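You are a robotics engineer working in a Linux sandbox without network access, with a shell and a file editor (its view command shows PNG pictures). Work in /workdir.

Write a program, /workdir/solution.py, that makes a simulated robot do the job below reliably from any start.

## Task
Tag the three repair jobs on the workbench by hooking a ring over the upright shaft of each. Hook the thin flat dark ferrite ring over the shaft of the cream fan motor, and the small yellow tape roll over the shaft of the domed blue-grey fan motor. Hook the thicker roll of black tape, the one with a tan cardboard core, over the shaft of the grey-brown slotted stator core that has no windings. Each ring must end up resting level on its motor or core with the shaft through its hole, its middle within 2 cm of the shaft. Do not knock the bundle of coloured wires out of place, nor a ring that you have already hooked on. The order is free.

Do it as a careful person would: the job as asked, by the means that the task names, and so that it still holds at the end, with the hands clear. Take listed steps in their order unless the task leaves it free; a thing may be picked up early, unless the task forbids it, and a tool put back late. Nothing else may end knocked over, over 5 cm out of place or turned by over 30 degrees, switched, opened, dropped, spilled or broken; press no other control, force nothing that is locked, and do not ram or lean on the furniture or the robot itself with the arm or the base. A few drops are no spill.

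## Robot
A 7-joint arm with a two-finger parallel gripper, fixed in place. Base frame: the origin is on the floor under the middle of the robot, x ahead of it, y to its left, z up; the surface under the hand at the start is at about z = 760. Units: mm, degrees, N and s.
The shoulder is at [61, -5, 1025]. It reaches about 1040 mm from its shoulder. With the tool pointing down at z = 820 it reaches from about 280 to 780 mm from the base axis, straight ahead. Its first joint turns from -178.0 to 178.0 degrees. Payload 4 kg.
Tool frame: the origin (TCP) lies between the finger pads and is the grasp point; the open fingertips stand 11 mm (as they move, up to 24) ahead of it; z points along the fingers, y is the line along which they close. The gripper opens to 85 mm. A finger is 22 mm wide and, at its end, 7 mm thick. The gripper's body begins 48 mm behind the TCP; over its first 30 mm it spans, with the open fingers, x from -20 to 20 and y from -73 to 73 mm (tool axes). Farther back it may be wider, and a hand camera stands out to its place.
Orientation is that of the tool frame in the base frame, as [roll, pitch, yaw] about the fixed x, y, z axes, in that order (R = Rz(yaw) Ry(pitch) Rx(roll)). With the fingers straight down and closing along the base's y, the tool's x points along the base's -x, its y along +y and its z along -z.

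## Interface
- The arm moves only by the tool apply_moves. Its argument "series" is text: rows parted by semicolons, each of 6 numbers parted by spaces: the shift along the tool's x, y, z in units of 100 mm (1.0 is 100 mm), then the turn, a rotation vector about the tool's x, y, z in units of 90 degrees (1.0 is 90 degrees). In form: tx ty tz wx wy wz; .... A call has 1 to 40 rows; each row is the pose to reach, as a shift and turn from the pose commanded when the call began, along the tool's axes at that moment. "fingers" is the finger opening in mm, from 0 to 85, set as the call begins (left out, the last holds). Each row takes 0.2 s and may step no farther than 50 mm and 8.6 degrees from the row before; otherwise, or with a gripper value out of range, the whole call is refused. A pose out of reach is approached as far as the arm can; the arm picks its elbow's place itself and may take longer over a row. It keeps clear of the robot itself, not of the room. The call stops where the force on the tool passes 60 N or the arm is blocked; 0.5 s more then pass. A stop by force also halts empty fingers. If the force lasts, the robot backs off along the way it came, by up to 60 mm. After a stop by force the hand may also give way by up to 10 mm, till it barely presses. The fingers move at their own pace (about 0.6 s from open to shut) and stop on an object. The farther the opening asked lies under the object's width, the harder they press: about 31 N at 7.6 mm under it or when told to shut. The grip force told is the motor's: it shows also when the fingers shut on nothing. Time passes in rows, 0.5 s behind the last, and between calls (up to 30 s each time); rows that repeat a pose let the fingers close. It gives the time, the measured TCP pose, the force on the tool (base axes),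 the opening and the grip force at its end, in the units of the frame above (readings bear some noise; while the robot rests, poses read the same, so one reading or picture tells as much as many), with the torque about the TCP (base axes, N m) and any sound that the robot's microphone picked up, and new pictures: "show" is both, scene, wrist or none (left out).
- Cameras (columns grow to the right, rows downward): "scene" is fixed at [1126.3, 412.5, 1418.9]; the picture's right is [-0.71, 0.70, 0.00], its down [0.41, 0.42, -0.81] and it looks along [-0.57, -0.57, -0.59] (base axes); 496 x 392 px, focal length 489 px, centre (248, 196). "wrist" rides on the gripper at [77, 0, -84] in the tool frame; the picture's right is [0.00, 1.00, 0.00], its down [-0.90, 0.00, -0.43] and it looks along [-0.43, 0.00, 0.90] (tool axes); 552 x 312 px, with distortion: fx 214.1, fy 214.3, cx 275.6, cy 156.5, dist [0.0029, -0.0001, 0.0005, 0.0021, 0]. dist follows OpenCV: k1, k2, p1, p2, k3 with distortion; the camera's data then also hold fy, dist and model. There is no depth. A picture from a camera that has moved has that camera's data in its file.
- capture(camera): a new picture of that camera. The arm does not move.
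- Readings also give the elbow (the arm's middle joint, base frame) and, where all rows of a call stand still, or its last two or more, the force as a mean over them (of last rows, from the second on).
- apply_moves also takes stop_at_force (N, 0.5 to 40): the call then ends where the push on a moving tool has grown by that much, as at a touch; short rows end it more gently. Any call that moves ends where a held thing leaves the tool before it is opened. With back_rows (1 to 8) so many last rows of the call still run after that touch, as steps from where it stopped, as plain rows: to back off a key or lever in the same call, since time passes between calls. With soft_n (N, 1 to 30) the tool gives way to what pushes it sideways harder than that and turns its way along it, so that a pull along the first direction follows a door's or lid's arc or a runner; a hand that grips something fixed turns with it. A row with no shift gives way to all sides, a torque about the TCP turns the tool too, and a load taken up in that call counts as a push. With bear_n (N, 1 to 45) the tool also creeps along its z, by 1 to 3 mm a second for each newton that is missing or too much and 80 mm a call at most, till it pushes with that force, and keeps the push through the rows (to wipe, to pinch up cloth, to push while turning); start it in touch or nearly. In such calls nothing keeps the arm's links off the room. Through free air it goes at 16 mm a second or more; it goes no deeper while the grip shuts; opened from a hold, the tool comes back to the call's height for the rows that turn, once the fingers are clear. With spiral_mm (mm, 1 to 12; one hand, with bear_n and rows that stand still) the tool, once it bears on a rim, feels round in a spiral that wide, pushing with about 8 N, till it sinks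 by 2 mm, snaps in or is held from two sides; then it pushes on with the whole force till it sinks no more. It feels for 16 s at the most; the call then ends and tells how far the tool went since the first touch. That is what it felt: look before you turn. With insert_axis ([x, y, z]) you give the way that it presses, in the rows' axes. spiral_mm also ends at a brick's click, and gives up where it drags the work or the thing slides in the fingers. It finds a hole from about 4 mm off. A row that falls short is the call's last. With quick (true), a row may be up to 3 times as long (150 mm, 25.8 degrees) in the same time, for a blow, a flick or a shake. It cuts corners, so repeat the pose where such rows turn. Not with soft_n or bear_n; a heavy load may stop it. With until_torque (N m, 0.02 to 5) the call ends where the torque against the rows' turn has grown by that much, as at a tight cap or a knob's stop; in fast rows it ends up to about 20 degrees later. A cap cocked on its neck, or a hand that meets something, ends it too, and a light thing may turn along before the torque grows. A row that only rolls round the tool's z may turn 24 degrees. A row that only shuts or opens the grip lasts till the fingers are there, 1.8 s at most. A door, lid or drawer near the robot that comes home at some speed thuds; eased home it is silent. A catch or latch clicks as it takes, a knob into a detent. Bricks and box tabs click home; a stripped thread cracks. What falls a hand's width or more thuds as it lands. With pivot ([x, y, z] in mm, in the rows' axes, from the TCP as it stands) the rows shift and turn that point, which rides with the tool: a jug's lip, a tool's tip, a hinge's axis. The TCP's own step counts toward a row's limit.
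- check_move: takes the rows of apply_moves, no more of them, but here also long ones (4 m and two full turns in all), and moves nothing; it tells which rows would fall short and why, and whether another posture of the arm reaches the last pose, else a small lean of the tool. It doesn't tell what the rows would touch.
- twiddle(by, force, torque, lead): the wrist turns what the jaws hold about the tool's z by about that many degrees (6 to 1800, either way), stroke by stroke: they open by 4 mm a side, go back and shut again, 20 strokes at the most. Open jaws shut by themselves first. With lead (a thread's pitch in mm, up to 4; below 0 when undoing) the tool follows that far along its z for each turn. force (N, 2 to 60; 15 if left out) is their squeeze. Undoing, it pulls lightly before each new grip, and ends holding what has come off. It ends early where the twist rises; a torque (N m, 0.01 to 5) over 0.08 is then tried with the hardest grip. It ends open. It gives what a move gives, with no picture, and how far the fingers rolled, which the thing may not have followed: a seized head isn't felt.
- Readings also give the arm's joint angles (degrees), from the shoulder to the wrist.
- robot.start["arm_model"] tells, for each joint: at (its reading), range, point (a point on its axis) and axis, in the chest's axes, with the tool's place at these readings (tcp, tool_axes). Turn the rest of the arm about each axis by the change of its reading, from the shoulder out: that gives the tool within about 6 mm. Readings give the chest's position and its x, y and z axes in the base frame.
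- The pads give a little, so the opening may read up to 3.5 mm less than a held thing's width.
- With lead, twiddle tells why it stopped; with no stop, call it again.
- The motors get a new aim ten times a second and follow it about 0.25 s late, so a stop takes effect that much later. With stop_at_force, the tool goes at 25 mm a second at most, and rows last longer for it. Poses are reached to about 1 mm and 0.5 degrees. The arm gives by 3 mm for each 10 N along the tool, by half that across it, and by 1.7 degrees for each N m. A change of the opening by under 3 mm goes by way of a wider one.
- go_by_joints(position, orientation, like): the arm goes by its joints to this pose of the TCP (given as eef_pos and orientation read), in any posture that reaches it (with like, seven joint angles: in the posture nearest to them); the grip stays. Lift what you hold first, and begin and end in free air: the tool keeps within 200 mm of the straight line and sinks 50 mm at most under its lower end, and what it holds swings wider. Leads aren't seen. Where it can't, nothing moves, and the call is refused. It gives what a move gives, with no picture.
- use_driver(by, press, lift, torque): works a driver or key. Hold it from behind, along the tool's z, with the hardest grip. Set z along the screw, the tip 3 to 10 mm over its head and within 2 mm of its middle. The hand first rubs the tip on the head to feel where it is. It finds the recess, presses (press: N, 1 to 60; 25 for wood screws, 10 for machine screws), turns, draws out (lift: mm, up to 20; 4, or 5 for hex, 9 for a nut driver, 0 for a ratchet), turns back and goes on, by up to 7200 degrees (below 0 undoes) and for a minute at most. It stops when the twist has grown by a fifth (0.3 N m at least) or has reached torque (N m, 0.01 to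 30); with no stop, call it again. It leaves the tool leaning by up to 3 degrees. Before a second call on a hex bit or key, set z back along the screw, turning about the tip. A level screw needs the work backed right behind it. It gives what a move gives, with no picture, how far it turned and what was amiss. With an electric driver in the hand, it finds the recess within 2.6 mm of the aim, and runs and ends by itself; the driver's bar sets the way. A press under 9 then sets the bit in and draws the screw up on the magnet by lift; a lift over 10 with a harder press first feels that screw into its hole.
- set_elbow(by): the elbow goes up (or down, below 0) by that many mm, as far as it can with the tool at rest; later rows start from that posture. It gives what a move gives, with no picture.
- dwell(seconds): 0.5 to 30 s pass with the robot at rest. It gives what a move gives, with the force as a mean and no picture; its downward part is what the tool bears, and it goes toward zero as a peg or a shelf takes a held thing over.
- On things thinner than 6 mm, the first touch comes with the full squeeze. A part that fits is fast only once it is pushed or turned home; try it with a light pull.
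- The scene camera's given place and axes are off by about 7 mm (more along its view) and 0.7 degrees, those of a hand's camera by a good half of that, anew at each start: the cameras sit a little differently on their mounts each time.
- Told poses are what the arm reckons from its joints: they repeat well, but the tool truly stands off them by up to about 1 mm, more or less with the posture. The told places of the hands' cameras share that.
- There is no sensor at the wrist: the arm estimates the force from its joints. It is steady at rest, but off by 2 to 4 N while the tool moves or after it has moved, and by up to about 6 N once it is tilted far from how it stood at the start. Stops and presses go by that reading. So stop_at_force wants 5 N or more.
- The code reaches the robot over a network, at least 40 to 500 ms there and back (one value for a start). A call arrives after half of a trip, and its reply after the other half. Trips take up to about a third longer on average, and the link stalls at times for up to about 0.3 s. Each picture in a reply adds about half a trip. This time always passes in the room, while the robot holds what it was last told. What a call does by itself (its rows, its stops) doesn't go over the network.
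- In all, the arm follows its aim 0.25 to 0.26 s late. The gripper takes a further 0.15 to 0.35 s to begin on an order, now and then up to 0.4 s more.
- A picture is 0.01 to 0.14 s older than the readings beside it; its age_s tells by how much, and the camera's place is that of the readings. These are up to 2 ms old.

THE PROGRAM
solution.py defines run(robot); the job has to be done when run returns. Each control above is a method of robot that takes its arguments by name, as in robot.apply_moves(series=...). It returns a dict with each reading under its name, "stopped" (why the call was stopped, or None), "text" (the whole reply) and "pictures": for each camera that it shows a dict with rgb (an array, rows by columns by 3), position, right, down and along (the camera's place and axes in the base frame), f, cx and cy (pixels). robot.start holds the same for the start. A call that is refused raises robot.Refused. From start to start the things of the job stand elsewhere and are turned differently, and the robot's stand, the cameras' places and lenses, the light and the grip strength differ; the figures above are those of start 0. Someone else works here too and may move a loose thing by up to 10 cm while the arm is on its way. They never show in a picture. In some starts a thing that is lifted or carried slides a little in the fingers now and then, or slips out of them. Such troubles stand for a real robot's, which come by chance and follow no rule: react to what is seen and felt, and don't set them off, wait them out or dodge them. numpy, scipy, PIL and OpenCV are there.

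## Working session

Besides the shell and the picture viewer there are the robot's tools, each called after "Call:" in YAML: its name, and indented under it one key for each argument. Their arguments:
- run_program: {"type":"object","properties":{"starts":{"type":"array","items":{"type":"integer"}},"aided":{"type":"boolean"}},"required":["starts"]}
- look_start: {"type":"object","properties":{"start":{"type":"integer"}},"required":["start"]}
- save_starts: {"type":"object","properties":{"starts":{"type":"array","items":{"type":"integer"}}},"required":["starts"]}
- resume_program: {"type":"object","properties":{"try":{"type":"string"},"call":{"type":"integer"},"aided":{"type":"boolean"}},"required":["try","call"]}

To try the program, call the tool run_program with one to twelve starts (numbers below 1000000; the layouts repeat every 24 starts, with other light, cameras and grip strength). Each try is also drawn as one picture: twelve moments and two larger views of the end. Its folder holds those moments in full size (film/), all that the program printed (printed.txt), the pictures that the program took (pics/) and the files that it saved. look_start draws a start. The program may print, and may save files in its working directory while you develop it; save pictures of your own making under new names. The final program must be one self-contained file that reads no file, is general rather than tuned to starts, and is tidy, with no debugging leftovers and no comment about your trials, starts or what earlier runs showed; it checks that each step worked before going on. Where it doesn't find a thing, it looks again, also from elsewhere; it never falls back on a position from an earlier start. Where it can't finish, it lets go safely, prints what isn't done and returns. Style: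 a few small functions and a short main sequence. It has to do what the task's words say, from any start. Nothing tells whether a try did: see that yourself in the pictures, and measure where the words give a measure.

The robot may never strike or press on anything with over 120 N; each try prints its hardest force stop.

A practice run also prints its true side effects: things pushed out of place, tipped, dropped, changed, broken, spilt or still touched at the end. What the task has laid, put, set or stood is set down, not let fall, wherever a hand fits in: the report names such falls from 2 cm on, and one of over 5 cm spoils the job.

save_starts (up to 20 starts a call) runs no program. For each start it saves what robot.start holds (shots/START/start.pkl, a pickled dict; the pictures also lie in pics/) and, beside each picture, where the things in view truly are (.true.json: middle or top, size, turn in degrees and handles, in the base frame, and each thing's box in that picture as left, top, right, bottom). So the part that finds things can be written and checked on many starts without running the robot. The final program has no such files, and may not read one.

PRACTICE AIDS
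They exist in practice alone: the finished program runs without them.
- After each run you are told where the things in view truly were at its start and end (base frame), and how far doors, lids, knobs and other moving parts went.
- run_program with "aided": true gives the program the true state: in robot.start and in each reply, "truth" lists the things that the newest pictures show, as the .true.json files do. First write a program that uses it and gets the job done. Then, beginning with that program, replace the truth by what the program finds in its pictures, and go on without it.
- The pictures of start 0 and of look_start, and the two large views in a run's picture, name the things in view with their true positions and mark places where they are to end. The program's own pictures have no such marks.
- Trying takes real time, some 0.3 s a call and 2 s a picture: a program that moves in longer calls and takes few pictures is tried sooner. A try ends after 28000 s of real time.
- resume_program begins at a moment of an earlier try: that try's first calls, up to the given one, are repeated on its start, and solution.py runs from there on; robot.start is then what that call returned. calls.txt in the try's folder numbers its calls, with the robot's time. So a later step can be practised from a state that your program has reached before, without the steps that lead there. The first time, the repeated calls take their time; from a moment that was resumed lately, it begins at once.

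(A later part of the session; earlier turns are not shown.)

```bash
cd /workdir && sed -n 1,420p dev/main.py
```

```text
"""Hooks three rings over the shafts of two fan motors and a stator core."""
import itertools
from contextlib import contextmanager
from dataclasses import dataclass
from operator import itemgetter

import cv2
import numpy as np
from scipy import ndimage, signal, special
from scipy.optimize import least_squares
from scipy.spatial.transform import Rotation

UP = np.array([0.0, 0.0, 1.0])
BENCH, CLEAR = 762.0, 955.0  # heights of the work surface and of the TCP in transit
SHOULDER, UPPER_ARM, FOREARM, WRIST = np.array([60.0, 0.0, 1025.0]), 420.0, 314.0, 309.5
CAMERA = np.array([77.0, 0.0, -84.0])
CAMERA_AXES = Rotation.from_euler("YZ", [-25.5, 90], degrees=True).as_matrix()
FITTINGS = (((60, 96), (-17, 17), (-88, -70)), ((40, 78), (-48, 48), (-135, -120)),
            ((-55, -28), (-18, 18), (-112, -72)))  # boxes on the hand: their spans in the tool's x, y and z
PLAY, SQUEEZE = 10.0, 12.0  # finger opening over and under a ring's width
ROOMY, DOUBT = 8.0, 3.0  # clearance of the hand that is ample, and how well clearances are known
FAINT, SURE = 0.08, 0.7  # likeness that is worth a closer fit, and share of an outline that leaves no doubt

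# Places to look from: ahead of and beside the target, turn, tilt and height of the hand.
SURVEY = ((-40, 0, 0, 25, 1050), (-40, 110, -45, 25, 1020), (-150, 60, 20, 38, 1020), (-150, -60, -20, 38, 1020),
          (-40, -110, 45, 25, 1020), (0, 0, 0, 5, 1000), (40, 0, 0, 25, 1000))
CLOSE_UP = tuple((ahead, side, 0, 25, 945) for ahead, side in ((-55, 0), (-55, 35), (-55, -35), (-90, 5), (-20, -5)))


@dataclass(frozen=True)
class Shape:
    """A round thing, placed by a pose: the middle of its top face and two slopes in degrees.

    Circles are (radius, rise over that face, depth of the dark wall under it: negative if it faces
    in). Bands are (radius, colour) on that face. Seat and shaft are the rises of the place where a
    ring rests and of the shaft's end. Slots is the radius at which the face is slotted.
    """
    name: str
    height: float
    circles: tuple
    bands: tuple
    seat: float = 0
    shaft: float = 0
    slots: float = 0

    @property
    def radius(self):
        return self.circles[0][0]

    @property
    def thin(self):
        return self.height < 12


# Colours are logarithms: green against the picture's mean, red over green, green over blue.
DARK, TAN, OCHRE = (-0.3, 0.01, 0.02), (0.1, 0.10, 0.17), (0.1, 0.16, 0.32)
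IVORY, SLATE, BROWN = (0.45, 0.10, 0.23), (0.1, -0.07, 0.02), (-0.1, 0.13, 0.13)
BENCH_HUE = np.array([0.17, 0.01, -0.18])  # red, green and blue of the whole bench against their mean, in white light
FERRITE = Shape("ferrite ring", 8, ((31.5, 0, 6.5), (13.3, 0, -6.5)), ((18.5, DARK), (26, DARK)))
YELLOW = Shape("yellow tape roll", 30, ((21.5, 0, 0), (16.6, 0, 0)), ((19, OCHRE),))
BLACK = Shape("black tape roll", 19, ((31, 0, 19), (20.4, 0, 0), (17.2, 0, 0)), ((26, DARK), (18.8, TAN)))
CREAM = Shape("cream fan motor", 54, ((78, 0, 0), (47, 22, 0)), ((70, IVORY), (45, IVORY)), seat=48, shaft=81)
GREY = Shape("blue-grey fan motor", 54, ((83, 0, 0), (66, 3, 0), (51, 19, 0)), ((74, SLATE), (45, SLATE)),
             seat=40, shaft=80)
STATOR = Shape("stator core", 86, ((50, 0, 0),), ((33, BROWN), (47.5, BROWN)), shaft=43, slots=43)
JOBS = {FERRITE: CREAM, YELLOW: GREY, BLACK: STATOR}
SEARCH_ORDER = (BLACK, YELLOW, FERRITE, *JOBS.values())  # the black roll comes first, lest it pass for another ring


class Setback(Exception):
    """A step did not work."""


# ---------------------------------------------------------------- geometry

def heading(azimuth):
    return np.stack([np.cos(np.radians(azimuth)), np.sin(np.radians(azimuth)), 0 * azimuth], -1)


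def bearing(point):
    return np.degrees(np.arctan2(point[1] - SHOULDER[1], point[0] - SHOULDER[0]))


def apart(a, b):
    return np.hypot(a[0] - b[0], a[1] - b[1])


def circle(radius, count=48):
    return radius * heading(np.arange(count) * 360 / count)


def sloped(slopes):
    return Rotation.from_rotvec([*slopes, 0], degrees=True)


def lowest_point(ring, pose):
    return pose[2] + sloped(pose[3:]).apply(circle(ring.radius) - ring.height * UP)[:, 2].min()


def lean(azimuth, tilt):
    """Fingers down and tilted toward the azimuth, with the camera on that side."""
    return Rotation.from_euler("xyz", [180, -tilt, azimuth], degrees=True)


def within_reach(position, rotation):
    """The position, shifted so that the arm is neither stretched out nor has its upper arm upright."""
    wrist = position - rotation.apply([0, 0, WRIST])
    distance, rise = apart(wrist, SHOULDER), wrist[2] - SHOULDER[2]
    nearest = np.sqrt(max((FOREARM + 15) ** 2 - (rise - UPPER_ARM) ** 2, 0))
    farthest = np.sqrt((UPPER_ARM + FOREARM - 9) ** 2 - rise ** 2)
    return position + (np.clip(distance, nearest, farthest) - distance) * heading(bearing(wrist))


def tip_length(opening):
    """How far the fingertips stand ahead of the TCP: they advance as they shut."""
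    return np.sqrt(57.15 ** 2 - (opening / 2 - 5) ** 2) - 32.1


def finger_sections(opening):
    """Cross sections (z, half width in x, inner y, outer y) of one finger, from its tip back."""
    tip, y = tip_length(opening), opening / 2
    return np.array([(tip, 11, y, y + 7), (tip - 5, 11, y, y + 7), (tip - 7, 11, y, y + 14),
                     (tip - 34, 11, y, y + 25), (tip - 38, 19, y, y + 27),
                     (tip - 47, 19, y - 6, y + 31), (-85, 19, 5, 68)])


def hand_points(opening):
    """Points on the fingers, the gripper's body and its fittings, in the tool frame."""
    sections = finger_sections(opening)
    sections = np.vstack([np.linspace(a, b, int((a[0] - b[0]) / 5) + 2) for a, b in zip(sections, sections[1:])])
    fingers = [(x, side * y, z) for z, half, inner, outer in sections for side in (-1, 1)
               for x in np.linspace(-half, half, 4) for y in np.linspace(inner, outer, 3)]
    body = [circle(39 if z > -140 else 50, 24) + z * UP for z in range(-80, -200, -12)]
    fittings = [list(itertools.product(*(np.linspace(a, b, (b - a) // 10 + 2) for a, b in box))) for box in FITTINGS]
    return np.vstack([fingers, *body, *fittings])


def hand_pose(pose, azimuth, tilt, opening, depth):
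    """The hand's pose that has the fingertips' lower corners so deep under the middle of a ring."""
    rotation = sloped(pose[3:]) * lean(azimuth, tilt)
    corner = pose[:3] - sloped(pose[3:]).apply(4 * heading(azimuth) + depth * UP)
    return corner - rotation.apply([-11, 0, tip_length(opening)]), rotation


# ---------------------------------------------------------------- pictures

class View:
    """One picture without its lens distortion, and the geometry that ties it to the base frame."""

    def __init__(self, picture, opening=None, mount=np.zeros(6), cast=0):
        self.position = np.array(picture["position"])
        self.told = np.column_stack([picture["right"], picture["down"], picture["along"]])
        self.lens = np.array([[picture["f"], 0, picture["cx"] - 0.5],
                              [0, picture.get("fy", picture["f"]), picture["cy"] - 0.5], [0, 0, 1]])
        maps = cv2.initUndistortRectifyMap(self.lens, np.array(picture.get("dist", np.zeros(5)), float), None,
                                           self.lens, picture["rgb"].shape[1::-1], cv2.CV_32FC1)
        self.rgb = cv2.remap(picture["rgb"], *maps, cv2.INTER_CUBIC, borderMode=cv2.BORDER_REPLICATE)
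        self.correct(mount)
        self.tone = np.log(cv2.GaussianBlur(self.rgb.astype(np.float32), (0, 0), 0.7) + 20)
        if opening is not None:
            self.hide_fingers(opening)
        self.tone -= np.nanmean(self.tone) + cast

    def correct(self, mount):
        """Applies the camera's shift (mm) and turn (degrees) on its mount."""
        self.origin = self.position + self.told @ mount[:3]
        self.to_image = self.lens @ (self.told @ Rotation.from_rotvec(mount[3:], degrees=True).as_matrix()).T
        self.to_ray = np.linalg.inv(self.to_image)

    def pixels(self, points):
        scaled = (points - self.origin) @ self.to_image.T
        return scaled[..., :2] / np.maximum(scaled[..., 2:], 1)

    def rays(self, pixels):
        return pixels @ self.to_ray[:, :2].T + self.to_ray[:, 2]

    def read(self, pixels):
        """The tones at a grid of pixels; NaN where they are out of sight."""
        return cv2.remap(self.tone, pixels.astype(np.float32), None, cv2.INTER_LINEAR, borderValue=(np.nan,) * 4)

    def warp(self, to_ray, size):
        """The tones on a grid whose (column, row, 1) the matrix turns into rays from this camera."""
        return cv2.warpPerspective(self.tone, self.to_image @ to_ray, size, borderValue=(np.nan,) * 4,
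                                   flags=cv2.INTER_LINEAR | cv2.WARP_INVERSE_MAP)

    def hide(self, points):
        """Blanks out what the hull of these points covers."""
        mask = np.zeros(self.tone.shape[:2], np.uint8)
        cv2.fillConvexPoly(mask, cv2.convexHull(self.pixels(points).round().astype(np.int32)), 1)
        self.tone[cv2.dilate(mask, np.ones((5, 5))) > 0] = np.nan

    def hide_fingers(self, opening):
        sections = finger_sections(opening)
        for side, pair in itertools.product((-1, 1), zip(sections, sections[1:])):
            corners = np.array([(x, side * y, z) for z, half, *ys in pair for x in (-half, half) for y in ys])
            self.hide(self.position + (corners - CAMERA) @ CAMERA_AXES @ self.told.T)


def calibrate(views):
    """The hand camera's error on its mount, from features that several views share."""
    sift, features, pairs = cv2.SIFT_create(contrastThreshold=0.02, enable_precise_upscale=True), [], []
    for view in views:
        grey = cv2.cvtColor(view.rgb, cv2.COLOR_RGB2GRAY)
        keys, codes = sift.detectAndCompute(grey, np.isfinite(view.tone[..., 0]).astype(np.uint8))
        if len(keys) > 8:
            features.append((view, np.array([key.pt for key in keys]), codes))
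    for (a, at_a, codes_a), (b, at_b, codes_b) in itertools.combinations(features, 2):
        links = np.array([(best.queryIdx, best.trainIdx) for best, other in
                          cv2.BFMatcher().knnMatch(codes_a, codes_b, k=2) if best.distance < 0.7 * other.distance])
        if len(links) > 8 and np.linalg.norm(a.origin - b.origin) > 25:
            pairs.append((a, b, at_a[links[:, 0]], at_b[links[:, 1]]))

    def misses(mount):
        for view in views:
            view.correct(mount)
        out = [mount[:3] / 8, mount[3:] / 0.8]
        for a, b, at_a, at_b in pairs:
            normal, ray = np.cross(b.origin - a.origin, a.rays(at_a)), b.rays(at_b)
            out.append((normal * ray).sum(1) / np.linalg.norm(normal @ b.to_ray[:, :2], axis=1))
        return np.concatenate(out)

    mount = least_squares(misses, np.zeros(6), loss="cauchy", f_scale=0.5).x
    misses(mount)
    return mount


def white_balance(views):
    """A camera's colour cast, from its views of the whole bench; takes it out of them."""
    cast = np.mean([np.nanmean(view.tone, (0, 1)) for view in views], 0) - BENCH_HUE
    for view in views:
        view.tone -= cast
    return cast


# ---------------------------------------------------------------- finding round things

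def grain(image):
    """The direction of edges, as complex numbers of twice the angle."""
    dy, dx = np.gradient(image, axis=(0, 1))
    return ((dx + 1j * dy) ** 2).sum(-1) * (1 / ((dx * dx + dy * dy).sum(-1) + 0.008))


def colour_match(image, colour):
    """How like the colour each pixel is; all deep yellows count as one, so that either face of that roll matches."""
    red, green, blue = np.moveaxis(image, -1, 0)
    return np.exp(-0.5 * (((green - colour[0]) / 0.5) ** 2 + ((red - green - colour[1]) / 0.09) ** 2
                          + ((np.minimum(green - blue, 0.38) - colour[2]) / 0.11) ** 2))


def likeness(views, shape, pose, span, cell, others=()):
    """The shape's best (score, pose) within the span around a pose and in its plane, away from other things."""
    axes, rim = sloped(pose[3:]).as_matrix().T, int(shape.radius / cell) + 4
    half = int(span / cell) + rim
    across, corner = cell * axes[:2].T, pose[:3] - half * cell * (axes[0] + axes[1])
    x, y = np.meshgrid(*[np.arange(-rim, rim + 1) * cell] * 2)

    def around(images, radius, waves=0):
        mean = np.nansum(images, 0) / np.maximum(np.isfinite(images).sum(0), len(images) / 2)
        band = np.exp(-0.5 * ((np.hypot(x, y) - radius) / (0.7 * cell)) ** 2)
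        return signal.correlate(mean, band / band.sum() * np.exp(1j * waves * np.arctan2(y, x)), "valid", "fft")

    flats = {rise: [view.warp(np.c_[across, corner + rise * axes[2] - view.origin], (2 * half + 1,) * 2)
                    for view in views] for rise in {rise for _, rise, _ in shape.circles}}
    grains = {rise: [grain(flat) for flat in flats[rise]] for rise in flats}
    edges = [around(grains[rise], radius, 2).real for radius, rise, _ in shape.circles]
    if shape.slots:
        edges.append(around(np.abs(grains[0]), shape.slots).real ** 2)
    colours = [around([colour_match(flat, colour) for flat in flats[0]], radius).real for radius, colour in shape.bands]
    score = np.prod([np.prod(np.maximum(cues, 0), 0) ** (1 / len(cues)) for cues in (edges, colours)], 0)
    spots = corner + (np.indices(score.shape).T.reshape(-1, 2) + rim) @ across.T
    score = score.ravel() * np.all([apart(spots.T, other) > 35 for other in others], 0)
    return score.max(), np.r_[spots[score.argmax()], pose[3:]]


def outline(view, shape, pose):
    """Pixels along the shape's edges as this view would see them, and the edges' normals."""
    outward, axis = sloped(pose[3:]).apply(circle(1)), sloped(pose[3:]).apply(UP)
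    points = []
    for radius, rise, wall in shape.circles:
        rim = pose[:3] + radius * outward + rise * axis
        wall_shows = wall * ((view.origin - rim) * outward).sum(1, keepdims=True) > 0
        points.append(rim - abs(wall) * wall_shows * axis)
    pixels = view.pixels(np.array(points))
    normals = (view.pixels(points + np.cross(axis, outward)) - pixels)[..., ::-1] * [1, -1]
    return pixels.reshape(-1, 2), (normals / np.linalg.norm(normals, axis=-1, keepdims=True)).reshape(-1, 2)


def nearest_edges(view, pixels, normals, window):
    """The picture's edges next to these pixels, and their weights: NaN where out of sight."""
    steps = np.arange(-6, 6.01, 0.2)
    profile = view.read(pixels[:, None] + steps[:, None] * normals[:, None])
    profile = np.exp(profile - np.nan_to_num(profile).mean(1, keepdims=True))
    strength = np.linalg.norm(ndimage.gaussian_filter1d(profile, 2, axis=1, order=1), axis=2)
    known = np.nan_to_num(strength)
    peaks = known * (known == ndimage.maximum_filter1d(known, 5, axis=1))
    best = (peaks * np.exp(-0.5 * (steps / window) ** 2)).argmax(1)
    weights = np.minimum(peaks[np.arange(len(best)), best] / 0.024, 1) + 0 * strength[:, len(steps) // 2]
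    return pixels + steps[best, None] * normals, normals, weights


def refine(views, shape, guess):
    """Fits the pose to the pictures' edges; also gives the share of the outline that agrees."""
    pose, stiffness = guess, np.array([0.01, 0.01, 0.05] + [50 if shape.shaft else len(views)] * 2)
    for window in (2.5, 1.5, 1.0):
        at, normals, weights = map(np.concatenate, zip(*[
            nearest_edges(view, *outline(view, shape, pose), window) for view in views]))
        seen = np.isfinite(weights)

        def misses(trial):
            return ((np.vstack([outline(view, shape, trial)[0] for view in views]) - at) * normals).sum(1)[seen]

        pose = least_squares(lambda trial: np.r_[weights[seen] * np.arcsinh(misses(trial) / 0.4),
                                                 stiffness * (trial - guess)],
                             pose, loss="soft_l1", xtol=1e-5, ftol=1e-3).x
    return ((abs(misses(pose)) < 1) * weights[seen]).sum() / max(seen.sum(), len(seen) / 3), pose


def match(views, shape, planes, span, others=()):
    """The (share, pose) of the shape's best likeness in any of these planes, away from other things."""
    score, guess = max((likeness(views, shape, plane, span, 2.0, others) for plane in planes), key=itemgetter(0))
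    fit = refine(views, shape, guess) if score > FAINT else (0, None)  # DEV
    if score > FAINT: note("find", shape.name, score, *fit)  # DEV
    return fit  # DEV
    return refine(views, shape, guess) if score > FAINT else (0, None)


def find(views, shape, near, span, rises=(0,), others=(), least=0.5):
    """The shape's pose within the span around a pose, or so much higher; None if too little of it agrees."""
    share, pose = match(views, shape, [near + np.r_[rise * UP, 0, 0] for rise in rises], span, others)
    return pose if share > least else None


def find_lying(views, shape, near, span, others):
    """Looks for the shape on the bench, and for a ring also on top of other things."""
    near = np.r_[near[:2], BENCH + shape.height, 0, 0]
    if shape.shaft:
        return find(views, shape, near, span)
    pose = find(views, shape, near, span, (0, 9), others, least=SURE)
    return find(views, shape, near, span, range(0, 130, 9), others, least=SURE) if pose is None else pose


def find_leaning(views, ring, near, span, others):
    """Looks for a ring that leans on something, in stacks of planes of many slopes."""
    fits = []
    for slopes in np.vstack([circle(24, 6), circle(48, 12), circle(66, 12)])[:, :2]:
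        normal = sloped(slopes).apply(UP)
        depth = span * np.hypot(*normal[:2]) + 60 * normal[2]
        planes = [np.r_[np.r_[near[:2], BENCH + 60] + rise * normal, slopes] for rise in np.arange(-depth, depth, 8)]
        fits.append(match(views, ring, planes, span, others))
    share, pose = max(fits, key=itemgetter(0))
    return pose if share > SURE else None


def yellow_patches(views, near, span, cell):
    """A grid of spots around a place, and for each view where it shows the yellow roll's bright wall."""
    spots = np.r_[near[:2], BENCH + YELLOW.radius] + np.mgrid[-span:span:cell, -span:span:cell, :1].T[0]
    red, green, blue = np.moveaxis([view.read(view.pixels(spots)) for view in views], -1, 0)
    return spots.reshape(-1, 3), 1.0 * ((green - blue > 0.75) & (abs(red - green - 0.19) < 0.1))


def wall_cover(ring, lie, eye, spots):
    """How surely the lines of sight to these spots meet the outer wall of a ring on its side."""
    axes = Rotation.from_euler("yz", lie[3:], degrees=True).as_matrix()
    start, rays = (eye - lie[:3]) @ axes, (spots - eye) @ axes
    rays /= np.linalg.norm(rays[:, 1:], axis=1, keepdims=True)
    miss = abs(rays[:, 1] * start[2] - rays[:, 2] * start[1])
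    entry = -rays[:, 1:] @ start[1:] - np.sqrt(np.maximum(ring.radius ** 2 - miss ** 2, 0))
    return special.expit(np.minimum(ring.radius - miss, ring.height / 2 - abs(start[0] + entry * rays[:, 0])))


def find_tipped(views, near):
    """The lie of the yellow roll on its side: its middle, and the dip and azimuth of its axis."""
    spots, patches = yellow_patches(views, near, 50, 1.5)

    def misses(lie):
        return np.ravel([wall_cover(YELLOW, lie, view.origin, spots) for view in views]) - patches.ravel()

    fit = min((least_squares(misses, np.r_[near, 0, azimuth], ftol=1e-4) for azimuth in range(0, 180, 45)),
              key=itemgetter("cost"))
    note("tipped", fit.x, fit.cost / max(patches.sum(), 1))  # DEV
    if fit.cost >= 0.2 * patches.sum():
        raise Setback(f"the tipped {YELLOW.name} could not be measured")
    axis = Rotation.from_euler("yz", fit.x[3:], degrees=True).apply([1, 0, 0])
    axis *= np.sign(axis @ heading(bearing(near)))
    return np.r_[fit.x[:3], np.degrees([-np.arcsin(axis[2]), np.arctan2(axis[1], axis[0])])]


# ---------------------------------------------------------------- free space

def smooth_costs(costs, tone):
    """Adds to each pixel's cost for each height those of its neighbours; jumps are cheap at edges."""
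    total = np.zeros_like(costs)
    for axis, way in itertools.product((0, 1), (1, -1)):
        lines, sums, tones = (np.moveaxis(array, axis, 0)[::way] for array in (costs, total, tone))
        jumps = 0.1 + 1.2 * np.exp(-abs(np.diff(tones, axis=0, prepend=tones[:1])).sum(2, keepdims=True) / 0.15)
        path = lines[0]
        for line, line_sum, jump in zip(lines, sums, jumps):
            path = path - path.min(1, keepdims=True)
            path = line + np.minimum(np.minimum(path, cv2.erode(path, np.ones((1, 3))) + 0.03), jump)
            line_sum += path
    return total


def surface(views):
    """The points that the first view shows, by stereo with the others."""
    (first, *others), levels = views, np.arange(BENCH - 5, BENCH + 145, 2.5)
    size = first.tone.shape[1::-1]

    def cost(view, level):
        parallax = np.eye(3) + np.outer(first.origin - view.origin, UP) / (level - first.origin[2])
        gap = view.warp(parallax @ first.to_ray, size) - first.tone
        gap -= cv2.blur(np.clip(np.nan_to_num(gap), -0.08, 0.08), (25, 25))
        return cv2.blur(np.minimum(np.nan_to_num(abs(gap) @ np.ones(3, np.float32), nan=0.15), 0.2), (3, 3))

    costs = np.stack([np.sort([cost(view, level) for view in others], 0)[:-1].mean(0) for level in levels], -1)
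    costs[..., levels > BENCH + 4] += 0.01
    best = cv2.filterSpeckles(smooth_costs(costs, np.nan_to_num(first.tone)).argmin(2).astype(np.int16), 0, 80, 2)[0]
    rays = first.rays(np.indices(size).T)
    points = first.origin + rays * ((levels[best] - first.origin[2]) / rays[..., 2])[..., None]
    witnesses = sum(np.isfinite(view.read(view.pixels(points))[..., 0]) for view in others)
```

```bash
cd /workdir && sed -n 420,883p dev/main.py
```

```text
    witnesses = sum(np.isfinite(view.read(view.pixels(points))[..., 0]) for view in others)
    return points[(witnesses > 2) & np.isfinite(first.tone[..., 0])]


class Space:
    """The room around a ring that lies, or is to lie, at a pose."""
    CELL, SIZE = 2.0, (180, 180, 110)

    def __init__(self, points, ring, pose, places):
        self.corner = np.r_[pose[:2] - self.CELL * self.SIZE[0] / 2, BENCH]
        cells = ((points - self.corner)[:, :2] / self.CELL).round().astype(int)
        inside = ((cells >= 0) & (cells < self.SIZE[:2])).all(1)
        heights, grid = np.zeros(self.SIZE[:2]), np.indices(self.SIZE[:2]) * self.CELL + self.corner[:2, None, None]
        np.maximum.at(heights, tuple(cells[inside].T), points[inside, 2])
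        heights = ndimage.grey_opening(ndimage.grey_closing(heights, 3), 2)
        heights[apart(grid, pose) < ring.radius + 2 + ring.height / 4] = 0
        for post in places.keys() & JOBS.values():
            for radius, rise, _ in (*post.circles, (8, post.shaft, 0)):
                heights = np.maximum(heights, (apart(grid, places[post]) < radius) * (places[post][2] + rise))
        heights[heights < lowest_point(ring, pose) + 7] = 0
        free = heights[..., None] < BENCH + np.arange(self.SIZE[2]) * self.CELL
        self.heights = heights  # DEV
        outside, inside = (ndimage.distance_transform_edt(cells, self.CELL) for cells in (free, ~free))
        self.distance = np.where(free, outside - self.CELL / 2, self.CELL / 2 - inside)

    def clearance(self, points):
        cells = (points.reshape(-1, 3) - self.corner) / self.CELL
        return ndimage.map_coordinates(self.distance, cells.T, order=1, mode="nearest").min()

    def hand_clearance(self, hand, position, rotation, straight):
        """The clearance on the way down to a pose whose last stretch is straight down; -inf if too far."""
        if apart(position, within_reach(position + straight * UP, rotation)) > 0.5:
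            return -np.inf
        path = np.array([within_reach(position + rise * UP, rotation) for rise in (0, 20, 50, 100)])
        return self.clearance(rotation.apply(hand) + path[:, None])


def grip_depth(ring):
    return min(ring.height - 1, 12)


def best_azimuths(space, ring, pose, straight):
    """For each tilt of the hand, the (merit, azimuth) with which it best comes down around the ring."""
    hand, best = hand_points(2 * ring.radius + PLAY), {}
    for tilt, turn in itertools.product(range(10, 41, 5), range(-100, 101, 5)):
        azimuth = bearing(pose) + turn
        position, rotation = hand_pose(pose, azimuth, tilt, 2 * ring.radius, grip_depth(ring))
        room = space.hand_clearance(hand, position, rotation, straight)
        _, roll, pitch = np.degrees(np.arcsin(rotation.as_matrix()[2]))
        merit = min(room, ROOMY) + 0.1 * min(room, 2 * ROOMY) - abs(turn) / 100 - abs(pitch + 75) / 20 - abs(roll) / 4
        best[tilt] = max(best.get(tilt, (-np.inf, 0)), (merit, azimuth))
    return best


def plan_placings(space, ring, post, seat):
    """For each tilt of the grip, the hand's (merit, azimuth, tilt) at the shaft: a thin ring may go on aslant."""
    best = best_azimuths(space, ring, seat, straight=post.shaft - post.seat + 10)
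    return {tilt: max((best[tilt + slant][0] - slant / 2, best[tilt + slant][1], tilt + slant)
                      for slant in (0, 5 * ring.thin) if tilt + slant in best) for tilt in best}


def plan_grip(space, ring, pose, placings):
    """The (merit, azimuth, tilt) of the best grip whose tilt also suits the shaft."""
    picks = best_azimuths(space, ring, pose, straight=15)
    merits = {tilt: (picks[tilt][0], placings[tilt][0]) for tilt in picks}
    tilt = max(merits, key=lambda tilt: min(merits[tilt]) + 0.1 * sum(merits[tilt]))
    return *picks[tilt], tilt


def plan_drag(space, ring, pose, placings):
    """The (merit, azimuth, tilt, length) of the best pull that brings a hemmed-in ring into the open."""
    hand, options = hand_points(0), [(-np.inf, 0, 0, 0)]
    for azimuth, length in itertools.product(bearing(pose) + np.arange(-50, 51, 10), (35, 50, 65)):
        path = -np.linspace(0, length, 6)[:, None] * heading(azimuth)
        room, tilt = max((min(space.hand_clearance(hand, position + shift, rotation, 15) for shift in path), tilt)
                         for tilt in (20, 25, 30) for position, rotation in [hand_pose(pose, azimuth, tilt, 0, 4.5)])
        room = min(room, space.clearance(pose[:3] - 3 * UP + circle(ring.radius) + path[1:, None]) + DOUBT)
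        if room > DOUBT:
            merit = plan_grip(space, ring, pose + np.r_[path[-1], 0, 0], placings)[0]
            options.append((min(merit, room) + 0.1 * (merit + min(room, 2 * ROOMY)), azimuth, tilt, length))
    return max(options)


def plan_turnover(points, ring, lie, places):
    """The hand's (tilt, position, rotation) for a grip across a tipped roll, leaning along its axis."""
    space = Space(points, ring, np.r_[lie[:3] + (ring.height - ring.radius) * UP, 0, 0], places)
    hand, tilts, options = hand_points(2 * ring.radius + PLAY), np.arange(max(23 - lie[3], 10), 61, 5), []
    for tilt, turn, roll in itertools.product(tilts, range(-15, 16, 5), range(-20, 21, 10)):
        azimuth = lie[4] + turn
        position, rotation = hand_pose(np.r_[lie[:3], roll * heading(azimuth)[:2]], azimuth, tilt, 2 * ring.radius, 5)
        room = space.hand_clearance(hand, position, rotation, 15)
        options.append((min(room, ROOMY) + tilt / 25 - abs(turn) / 10 - abs(roll) / 20, tilt, position, rotation))
    merit, *best = max(options, key=itemgetter(0), default=(-np.inf,))
    note("turnover", merit, *best[:2], space=space)  # DEV
    if merit < -DOUBT:
        raise Setback(f"there is no room to take the tipped {ring.name}")
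    return best


def seat_pose(points, ring, post, place):
    """Where the ring is to lie: around the shaft, but shunning what stands close beside it."""
    pose = place + np.r_[(post.seat + ring.height) * UP, 0, 0]
    away = place[:2] - points[points[:, 2] > place[2] + post.seat + 15, :2]
    distance = np.linalg.norm(away, axis=1)
    away = away[(distance > 16) & (distance < ring.radius + 12)]
    note("beside", len(away), away.mean(0) if len(away) else 0)  # DEV
    if len(away) > 250:
        pose[:2] += 3.5 * away.mean(0) / np.linalg.norm(away.mean(0))
    return pose


# ---------------------------------------------------------------- the arm

class Arm:
    """The robot's moves in the base frame, and its newest readings."""

    def __init__(self, robot):
        self.robot, self.camera_errors = robot, ()
        self.update(robot.start)

    def update(self, reply):
        self.reply, self.position = reply, np.array(reply["eef_pos"], float)
        self.rotation = Rotation.from_euler("xyz", reply["orientation"], degrees=True)

    def order(self, control, **arguments):
        try:
            self.update(control(**arguments))
        except self.robot.Refused as refusal:
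            raise Setback(refusal) from refusal

    def face(self, point):
        """Takes up an elbow-up posture toward the point, with the camera on the far side."""
        self.rise(CLEAR + 100)
        azimuth = float(bearing(point))
        self.order(self.robot.go_by_joints, position=(SHOULDER + 560 * heading(azimuth) + 40 * UP).tolist(),
                   orientation=[180, -25, azimuth], like=[azimuth, 30, 0, 60, 0, 65, 0])

    def glide(self, position, rotation=None, step=40, hold=1, **options):
        """Moves toward a pose as directly as the arm's reach allows, until it is there or is stopped."""
        back = self.rotation.inv()
        shift = position - self.position
        turn = np.zeros(3) if rotation is None else (back * rotation).as_rotvec(degrees=True)
        count = min(int(max(np.linalg.norm(shift) / step, np.linalg.norm(turn) / 6)) + 1, 40 - hold)
        rows = []
        for share in np.minimum(np.arange(1, count + hold + 1) / count, 1):
            turned = self.rotation * Rotation.from_rotvec(share * turn, degrees=True)
            goal = within_reach(self.position + share * shift, turned)
            rows.append(" ".join(f"{n:.5f}" for n in (*back.apply(goal - self.position) / 100, *share * turn / 90)))
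        self.order(self.robot.apply_moves, series="; ".join(rows), **options)
        arrived = np.linalg.norm(goal - self.position) < 10 and (turned.inv() * self.rotation).magnitude() < 0.07
        if not (arrived or self.reply["stopped"]):
            raise Setback("the arm fell short of its aim")

    def move(self, position, rotation=None, **options):
        self.glide(position, rotation, **options)
        if self.reply["stopped"]:
            raise Setback(self.reply["stopped"])

    def lower(self, position, rotation, step):
        """Feels its way down to a pose, and gives the height that is left where it meets something."""
        self.glide(position, rotation, step=step, stop_at_force=6)
        return self.position[2] - position[2]

    def rise(self, height=CLEAR):
        if self.position[2] < height - 20:
            self.move(np.r_[self.position[:2], height], step=20)

    def travel(self, position, rotation, height=CLEAR, **options):
        """Goes up, and across to the spot over a position."""
        self.rise(height)
        self.move(within_reach(np.r_[position[:2], height], rotation), rotation, step=30, **options)

    def set_fingers(self, opening):
        self.move(self.position, hold=4, fingers=opening)

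    def holds(self, ring):
        return abs(self.reply["gripper_width"] - 2 * ring.radius + 1) < 4 and self.reply["grip_force"] > 8

    def look(self, position, rotation, **options):
        self.move(within_reach(position, rotation), rotation, step=30, hold=2, show="wrist", **options)
        return View(self.reply["pictures"]["wrist"], self.reply["gripper_width"], *self.camera_errors)

    def look_around(self, point, spots):
        self.rise()
        azimuth = bearing(point)
        return [self.look(np.r_[point[:2], height] + ahead * heading(azimuth) + side * heading(azimuth + 90),
                          lean(azimuth + turn, tilt), fingers=85) for ahead, side, turn, tilt, height in spots]


# ---------------------------------------------------------------- knowing where things are

class Bench:
    """Where the motors, the core and the rings were last seen."""

    def __init__(self, arm):
        self.arm, self.places = arm, {}
        scene = View(arm.reply["pictures"]["scene"])
        white_balance([scene])
        aim = scene.origin + scene.told[:, 2] * (BENCH - scene.origin[2]) / scene.told[2, 2]
        self.middle = np.median([likeness([scene], post, np.r_[aim[:2], BENCH + post.height, 0, 0], 600, 3.0)[1][:3]
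                                 for post in JOBS.values()], 0)

    def other_rings(self, shape):
        return [self.places[ring] for ring in JOBS if ring in self.places and ring is not shape and not shape.shaft]

    def survey(self, wanted):
        """Looks over the bench from above, and farther afield until the wanted thing is found."""
        for ahead, side in ((-30, 0), (-60, 220), (-60, -220), (-220, 0)):
            centre = self.middle + ahead * heading(bearing(self.middle)) + side * heading(bearing(self.middle) + 90)
            views = self.arm.look_around(centre, SURVEY)
            if not self.arm.camera_errors:
                self.arm.camera_errors = calibrate(views), white_balance(views)
                note("mount", self.arm.camera_errors[0]); note("cast", self.arm.camera_errors[1])  # DEV
            for shape in [shape for shape in SEARCH_ORDER if shape not in self.places]:
                if (pose := find_lying(views, shape, centre, 350, self.other_rings(shape))) is not None:
                    self.places[shape] = pose
            if wanted in self.places:
                return
        raise Setback(f"the {wanted.name} is nowhere to be seen")

    def inspect(self, shape, spots=CLOSE_UP):
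        """Measures a thing's pose from right above it, following it if it has moved; gives the views."""
        for _ in range(4):
            if shape not in self.places:
                self.survey(shape)
            last = self.places.pop(shape)
            views = self.arm.look_around(last, spots)
            pose = find(views, shape, last, 20, least=SURE)
            if pose is None:
                pose = find_lying(views, shape, last, 150, self.other_rings(shape))
            if pose is None and shape in JOBS:
                pose = find_leaning(views, shape, last, 110, self.other_rings(shape))
            if pose is not None:
                self.places[shape] = pose
                if apart(pose, last) < 25:
                    return views
        raise Setback(f"the {shape.name} could not be measured")

    def yellow_spot(self):
        """The place where a look over the bench shows most of the yellow roll's wall."""
        spots, patches = yellow_patches(self.arm.look_around(self.middle, SURVEY), self.middle, 400, 3)
        votes = cv2.blur(patches.sum(0), (9, 9))
        note("votes", votes.max(), spots[votes.argmax()])  # DEV
        if votes.max() < 1.5:
            raise Setback(f"the {YELLOW.name} does not lie on its side on the bench")
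        return spots[votes.argmax()]

    def bare_spot(self):
        """A place between the robot and the work that is bare for a hand's length to either side."""
        for azimuth in bearing(self.middle) + np.array([0, 20, -20, 40, -40]):
            spot = np.r_[SHOULDER[:2], BENCH] + 430 * heading(azimuth)
            offsets = surface(self.arm.look_around(spot, CLOSE_UP)) - spot
            near = (abs(offsets @ heading(azimuth)) < 50) & (abs(offsets @ heading(azimuth + 90)) < 150)
            note("bare", spot, near.sum(), (offsets[near, 2] > 10).sum())  # DEV
            if np.sum(offsets[near, 2] > 10) < 0.01 * near.sum():
                return spot
        raise Setback("there is no bare spot on the bench")

    def lies_flat(self, ring):
        return ring in self.places and np.hypot(*self.places[ring][3:]) < 30

    def is_hooked(self, ring):
        """Whether the ring is seen to rest level on its seat, around the shaft."""
        post = JOBS[ring]
        if {ring, post} <= self.places.keys() and apart(self.places[ring], self.places[post]) > 60:
            return False
        views, place = self.inspect(post, CLOSE_UP[1:3]), self.places[post]
        seat = place + np.r_[(post.seat + ring.height) * UP, 0, 0]
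        pose = find(views, ring, seat, 20, (-4, 4))
        if pose is None:
            return False
        self.places[ring] = pose
        return apart(pose, place) < 12 and abs(pose[2] - seat[2]) < 8 and np.hypot(*pose[3:]) < 12


# ---------------------------------------------------------------- handling the rings

def descend(arm, ring, position, rotation):
    if arm.lower(position + 10 * UP, rotation, step=5) > 5 or arm.lower(position, rotation, step=1.5) > 7:
        raise Setback(f"the fingers met something over the {ring.name}")


def grip(arm, ring, point):
    """Shuts the fingers on the ring; gives a point on its middle plane in the tool frame."""
    arm.set_fingers(2 * ring.radius - SQUEEZE)
    if not arm.holds(ring):
        raise Setback(f"the fingers missed the {ring.name}")
    return arm.rotation.inv().apply(point - arm.position) * [1, 0, 1]


def approach(arm, ring, pose, azimuth, tilt, opening, depth):
    """Brings the fingertips down at a ring after a last look at it; gives its pose as then seen."""
    position, rotation = hand_pose(pose, azimuth, tilt, opening, depth)
    arm.travel(position, rotation, fingers=2 * ring.radius + PLAY)
    above = within_reach(position + 70 * UP, rotation)
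    seen = find([arm.look(above, rotation)], ring, pose, 10)
    if seen is None or apart(seen, pose) > 5:
        raise Setback(f"the {ring.name} has moved")
    pose = np.r_[seen[:2], pose[2:]]
    arm.set_fingers(opening)
    descend(arm, ring, *hand_pose(pose, azimuth, tilt, opening, depth))
    return pose


def drag(arm, ring, pose, azimuth, tilt, length):
    """Slides a ring back with the corner of the shut fingers in its hole; gives its new pose."""
    approach(arm, ring, pose, azimuth, tilt, 0, 4.5)
    way = -length * heading(azimuth)
    arm.glide(arm.position + way - 4 * heading(azimuth), step=4, stop_at_force=8)
    arm.move(arm.position + 3 * heading(azimuth) + 15 * UP)
    return pose + np.r_[way, 0, 0]


def pick(arm, ring, pose, azimuth, tilt):
    """Takes a ring by its outside, a thin one after touching its support; gives it in the tool frame."""
    width = 2 * ring.radius
    pose = approach(arm, ring, pose, azimuth, tilt, width + PLAY, grip_depth(ring) + (4 if ring.thin else 1))
    advance = arm.rotation.apply([0, 0, tip_length(width) - tip_length(width + PLAY)])
    arm.move(arm.position - advance + 0.8 * UP)
    return grip(arm, ring, pose[:3])


def sight(arm, view, ring, held, post, place):
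    """From one picture: the held ring's place in the tool frame, and how far the post is off its place."""
    pose = find([view], ring, np.r_[arm.position + arm.rotation.apply(held), 0, 0], 16, (-8, -3, 2))
    if pose is None or np.hypot(*pose[3:]) > 16:
        raise Setback(f"the {ring.name} has slipped in the fingers")
    view.hide(pose[:3] + np.vstack([circle(ring.radius + 1), circle(ring.radius + 1) - ring.height * UP]))
    share, seen = refine([view], post, place)
    note("sight", share, seen)  # DEV
    if share < 0.5 or apart(seen, place) > 5:
        raise Setback(f"the {post.name} has moved")
    return arm.rotation.inv().apply(pose[:3] - arm.position), np.r_[(seen - place)[:2], 0]


def feel_down(arm, ring, position, rotation):
    """Lowers the held ring to its seat, trying a little to the side wherever it catches."""
    for nudge in (np.zeros(3), *circle(2.5, 6), np.zeros(3), *circle(4.5, 8), np.zeros(3)):
        arm.move(np.r_[(position + nudge)[:2], arm.position[2] + 4], rotation)
        left = arm.lower(position + nudge - 8 * UP, rotation, step=2.5) - 8
        note("left", left, nudge)  # DEV
        if not arm.holds(ring):
            raise Setback(f"the {ring.name} has slipped from the fingers")
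        if left < 11:
            return
    raise Setback(f"the {ring.name} does not go down over the shaft")


def put_on_shaft(arm, ring, held, post, place, seat, rotation):
    """Carries the ring over the shaft, takes aim and sets it on its seat."""
    hover = np.r_[seat[:2], place[2] + post.shaft + ring.height + 12] - rotation.apply(held)
    arm.travel(hover, rotation, height=hover[2] + 20)
    held, error = sight(arm, arm.look(hover, rotation), ring, held, post, place)
    feel_down(arm, ring, seat[:3] + error - rotation.apply(held), rotation)


def set_down(arm, position, rotation):
    arm.travel(position, rotation, height=CLEAR + 15)
    arm.move(position + 40 * UP, rotation, step=20)
    arm.lower(position - 3 * UP, rotation, step=2.5)


@contextmanager
def carrying(arm, bench, ring, held):
    """Lets the ring go after the steps within; if they fail, it first goes back to where it was taken."""
    taken_at = arm.position, arm.rotation
    try:
        yield
    except Setback:
        if arm.holds(ring):
            set_down(arm, *taken_at)
        raise
    finally:
        bench.places[ring] = np.r_[arm.position + arm.rotation.apply(held), 0, 0]
        arm.set_fingers(2 * ring.radius + PLAY)
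        arm.rise()


def stand_up(arm, bench):
    """Takes the yellow roll from where it lies on its side, and turns it onto its face on a bare spot."""
    near, spot = bench.yellow_spot(), bench.bare_spot()
    views = arm.look_around(near, CLOSE_UP)
    lie = find_tipped(views, near)
    tilt, position, rotation = plan_turnover(surface(views), YELLOW, lie, bench.places)
    arm.travel(position, rotation, fingers=2 * YELLOW.radius + PLAY)
    arm.move(within_reach(position + 70 * UP, rotation))
    descend(arm, YELLOW, position, rotation)
    held = grip(arm, YELLOW, lie[:3])
    upright = lean(bearing(spot) + 90, max(tilt + lie[3] - 90, -35))
    with carrying(arm, bench, YELLOW, held):
        set_down(arm, spot + (YELLOW.height / 2 - 3) * UP - upright.apply(held), upright)


def make_room(arm, bench, ring, placings, post_points):
    """Finds a grip on the ring with room for the hand, pulling the ring into the open if need be."""
    for _ in range(3):
        points, pose = np.vstack([surface(bench.inspect(ring)), post_points]), bench.places[ring]
        if np.hypot(*pose[3:]) < 10:
            pose[3:] = 0
        space = Space(points, ring, pose, bench.places)
        merit, azimuth, tilt = plan_grip(space, ring, pose, placings)
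        note("grip", merit, azimuth, tilt, placings[tilt], space=space)  # DEV
        if merit < ROOMY - 3 and pose[2] - ring.height < BENCH + 5:
            better, *pull = plan_drag(space, ring, pose, placings)
            note("drag", better, pull)  # DEV
            if better > merit + 2:
                bench.places[ring] = drag(arm, ring, pose, *pull)
                continue
        if merit > -DOUBT:
            return pose, azimuth, tilt
    raise Setback(f"there is no room to take the {ring.name}")


def hook(arm, bench, ring):
    """Takes one ring and sets it over its shaft."""
    post = JOBS[ring]
    points, place = surface(bench.inspect(post)), bench.places[post]
    seat = seat_pose(points, ring, post, place)
    space = Space(points, ring, seat, bench.places)
    placings = plan_placings(space, ring, post, seat)
    note("placings", [(t, *v) for t, v in placings.items()], space=space)  # DEV
    pose, azimuth, tilt = make_room(arm, bench, ring, placings, points[apart(points.T, place) < post.radius - 10])
    held = pick(arm, ring, pose, azimuth, tilt)
    with carrying(arm, bench, ring, held):
        put_on_shaft(arm, ring, held, post, place, seat, lean(*placings[tilt][1:]))


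def attempt(step, *arguments):
    """The step's result, or False after a setback."""
    try:
        return step(*arguments)
    except Setback as setback:
        print(f"Setback: {setback}")
        return False


def hook_and_check(arm, bench, ring):
    """Tries a few times, each time from a fresh posture, until the ring is seen on its shaft or is lost."""
    for _ in range(4):
        attempt(hook, arm, bench, ring)
        if attempt(bench.is_hooked, ring):
            return
        attempt(arm.face, bench.middle)
        if ring is YELLOW and not bench.lies_flat(ring):
            attempt(stand_up, arm, bench)
            attempt(arm.face, bench.middle)
        if ring not in bench.places:
            return


def run(robot):
    arm = Arm(robot)
    bench = Bench(arm)
    attempt(arm.face, bench.middle)
    undone = list(JOBS)
    for _ in range(3):
        for ring in undone:
            hook_and_check(arm, bench, ring)
        undone = [ring for ring in reversed(JOBS) if not attempt(bench.is_hooked, ring)]
        if not undone:
            break
    attempt(arm.rise, CLEAR + 100)
    for ring in undone:
        print(f"Not done: the {ring.name} is not on the {JOBS[ring].name}.")
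```

```bash
cd /workdir && cat dev/t69.py; echo ------; cat dev/debug.py; echo -----; cat dev/only.py; echo ----; cat dev/drop.py; echo ---; cat dev/pc.py; echo ---; cat dev/lg.py; cat dev/n.sh; ls runs | tail -50
```

```text
from t58 import *
def one(run):
    ps,sc=load(run)
    vs=[N.View(p,85) for p in ps]; N.calibrate(vs); cast=N.white_balance(vs)
    class A: reply={'pictures':{'scene':sc}}
    c=N.Bench(A).middle; pl={}; o=[]
    for sh in N.SEARCH_ORDER:
        near=np.r_[c[:2],N.BENCH+sh.height,0,0]; oth=[] if sh.shaft else list(pl.values())
        def best(oth):
            sc_,gs=max([N.likeness(vs,sh,near+np.r_[r*N.UP,0,0],350,2.0,oth) for r in ((0,) if sh.shaft else (0,9))],key=lambda a:a[0]); return sc_,*N.refine(vs,sh,gs)
        a=best(oth); pl[sh]=a[2]; b=best(oth+[a[2]]); o.append((a[0],a[1],b[0],b[1],a[0]/b[0]))
    return np.array(o), N.apart(c,np.median([pl[p] for p in N.JOBS.values()],0))
if __name__=='__main__':
    runs=sorted(r.split('/')[-1] for r in glob.glob('/workdir/runs/02[56]_*'))
    with Pool(2) as p: R=p.map(one,runs)
    A=np.array([r[0] for r in R]); print([s.name for s in N.SEARCH_ORDER]); print('min',A.min(0)); print('max',A.max(0)); print(np.array([r[1] for r in R]).round())
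------


# ---- development only
import pickle as _pk, time as _time
_LOG = {"calls": [], "notes": []}
def _fmt(a):
    if isinstance(a, str): return a
    try: return np.array2string(np.array(a, float), precision=2, suppress_small=True, max_line_width=400).replace("\n", "")
    except Exception: return repr(a)
def note(*args, space=None):
    line = "#%d " % len(_LOG["calls"]) + " ".join(_fmt(a) for a in args)
    _LOG["notes"].append(line)
    if space is not None:
        im = cv2.applyColorMap(np.clip((space.heights[::-1, ::-1] - 750) * 1.7, 0, 255).astype("u1"), cv2.COLORMAP_TURBO)
        cv2.imwrite("space_%03d.png" % len(_LOG["calls"]), cv2.resize(im, None, fx=2, fy=2, interpolation=0))
class _Proxy:
    def __init__(s, robot): s._r = robot; s._w = 85; s.start = robot.start if "scene" in (robot.start.get("pictures") or {}) else {**robot.start, **robot.capture(camera="scene")}; s.Refused = robot.Refused; _LOG["start"] = dict(robot.start)
    def __getattr__(s, name):
        def call(**kw):
            if sum(bool(c[2].get("pictures")) for c in _LOG["calls"]) > 400: raise RuntimeError("picture budget")
            rep = getattr(s._r, name)(**kw)
            _LOG["calls"].append((name, kw, dict(rep)))
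            if "stop_at_force" in kw or rep["stopped"] or abs(rep["gripper_width"] - s._w) > 3 and rep["gripper_width"] < 84:
                note("   at", rep["eef_pos"], rep["orientation"], "F", rep["wrist_force"], "w", rep["gripper_width"], rep["grip_force"], str(rep["stopped"])[:90])
            s._w = rep["gripper_width"]
            return rep
        return call
_run = run
def run(robot):
    t = _time.process_time(); w = _time.time()
    try: _run(_Proxy(robot))
    finally:
        note("cpu", sum(bool(c[2].get("pictures")) for c in _LOG["calls"]), _time.time() - w, _time.process_time() - t)
        _pk.dump(_LOG, open("log.pkl", "wb")); open("notes.txt", "w").write("\n".join(_LOG["notes"]) + "\n")
-----

def _run(robot):
    arm = Arm(robot); bench = Bench(arm); arm.face(bench.middle)
    for ring in _ONLY: hook_and_check(arm, bench, ring)
    arm.rise(CLEAR + 100)
----

# ---- forced drop of one ring (development only)
_DROP = YELLOW
_rng = np.random.default_rng()
_P0 = _Proxy
class _Proxy(_P0):
    def __init__(s, robot):
        _P0.__init__(s, robot); s._left = int(np.random.default_rng(int(robot.start["pictures"]["scene"]["rgb"].sum())).integers(5, 13)); s._held = False
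    def apply_moves(s, **kw):
        call = _P0.__getattr__(s, "apply_moves")
        rows = kw["series"].split(";")
        if s._held and s._left is not None and "fingers" not in kw:
            if len(rows) >= s._left:
                call(series=";".join(rows[:s._left])); s._left = None
                rep = dict(call(series="0 0 0 0 0 0;" * 5 + "0 0 0 0 0 0", fingers=2 * _DROP.radius + 6))
                note("DROP at", rep["eef_pos"]); rep["stopped"] = "the held thing left the tool"; s._held = False
                return rep
            s._left -= len(rows)
        rep = call(**kw)
        s._held = abs(rep["gripper_width"] - 2 * _DROP.radius + 1) < 4 and rep["grip_force"] > 8
        return rep
def _things(t):
    if isinstance(t, dict): return [t] if "name" in t else [x for v in t.values() for x in _things(v)]
    return [x for v in t for x in _things(v)] if isinstance(t, (list, tuple)) else []
_main = _run
def _run(robot):
    if _MORE < 0: return _main(robot)
    arm = Arm(robot); bench = Bench(arm); arm.face(bench.middle)
    attempt(hook, arm, bench, _DROP)
    for k in range(_MORE):
        if attempt(bench.is_hooked, _DROP): break
        attempt(hook, arm, bench, _DROP)
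    if not _MORE:
        arm.face(bench.middle)
        arm.look_around(bench.middle - 30 * heading(bearing(bench.middle)), SURVEY)
        seen = [t for c in _LOG["calls"][-7:] for t in _things(c[2].get("truth")) if "yellow tape" in str(t)]
        if seen:
            print(seen[-1]); arm.look_around(np.array(seen[-1]["centre"]), CLOSE_UP)
        else: print("no truth", str(_LOG["calls"][-1][2].get("truth"))[:300])
---
from lg import *
import json,glob
class Pics:
    def __init__(s,run):
        s.dir=f'/workdir/runs/{run}/pics/'; s.ks=[int(f.split('/')[-1][:3]) for f in sorted(glob.glob(s.dir+'*_wrist.png'))][1:]
        s.m=np.zeros(6); s.m=calibrate([s.v(k) for k in s.ks[:7]])
    def p(s,k): return {**json.load(open(s.dir+f'{k:03d}_wrist.json')),'rgb':cv2.imread(s.dir+f'{k:03d}_wrist.png')[:,:,::-1].copy()}
    def v(s,k,w=85): return View(s.p(k),w,s.m)
---
import sys,pickle; sys.path.insert(0,'/workdir/dev'); sys.path.insert(0,'/workdir')
from solution import *; import solution as S
np.set_printoptions(suppress=True,precision=2,linewidth=200)
class Log:
    def __init__(s,run):
        s.d=pickle.load(open(f'/workdir/runs/{run}/log.pkl','rb')); s.c=[None]+[c[2] for c in s.d['calls']]
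        s.m=np.array([n for n in s.d['notes'] if ' mount ' in n][0].split('[')[1].strip(']').split(),float)
    def v(s,k): return View(s.c[k]['pictures']['wrist'],s.c[k]['gripper_width'],s.m)
    def vs(s,k,n): return [s.v(i) for i in range(k-n+1,k+1)]
    def crop(s,k,p,h=60,f=3):
        v=s.v(k); x,y=v.pixels(np.array(p[:3],float)); im=cv2.getRectSubPix(v.rgb[:,:,::-1].copy(),(2*h,2*h),(x,y)); im=cv2.resize(im,None,fx=f,fy=f,interpolation=cv2.INTER_CUBIC)
        return cv2.putText(im,str(k),(3,14),0,.5,(0,255,255))
def sheet(ims,cols,name='/workdir/v/a.png'):
    ims=ims+[0*ims[0]]*(-len(ims)%cols); cv2.imwrite(name,np.vstack([np.hstack(ims[i:i+cols]) for i in range(0,len(ims),cols)]))
#!/bin/sh
# compact notes
sed -E 's/stopped in row ([0-9]+): the force on the tool.*/FORCE\1/; s/ None$//; s/ +/ /g; s/\[ /[/g; s/ \]/]/g; s/ (fan motor|tape roll|ring|core)//' $1/notes.txt
022_start33
023_start33
024_start40
024_start41
024_start42
024_start43
024_start44
024_start45
024_start46
024_start47
024_start48
024_start49
024_start50
024_start62
025_start51
025_start52
025_start53
025_start54
025_start55
025_start56
025_start57
025_start58
025_start59
025_start60
025_start61
025_start63
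026_start64
026_start65
026_start66
026_start67
026_start68
026_start69
026_start70
026_start71
026_start72
026_start73
026_start74
026_start75
027_start0
027_start1
027_start11
027_start2
027_start3
027_start4
027_start5
027_start6
027_start7
027_start9
028_start5
029_start5
```

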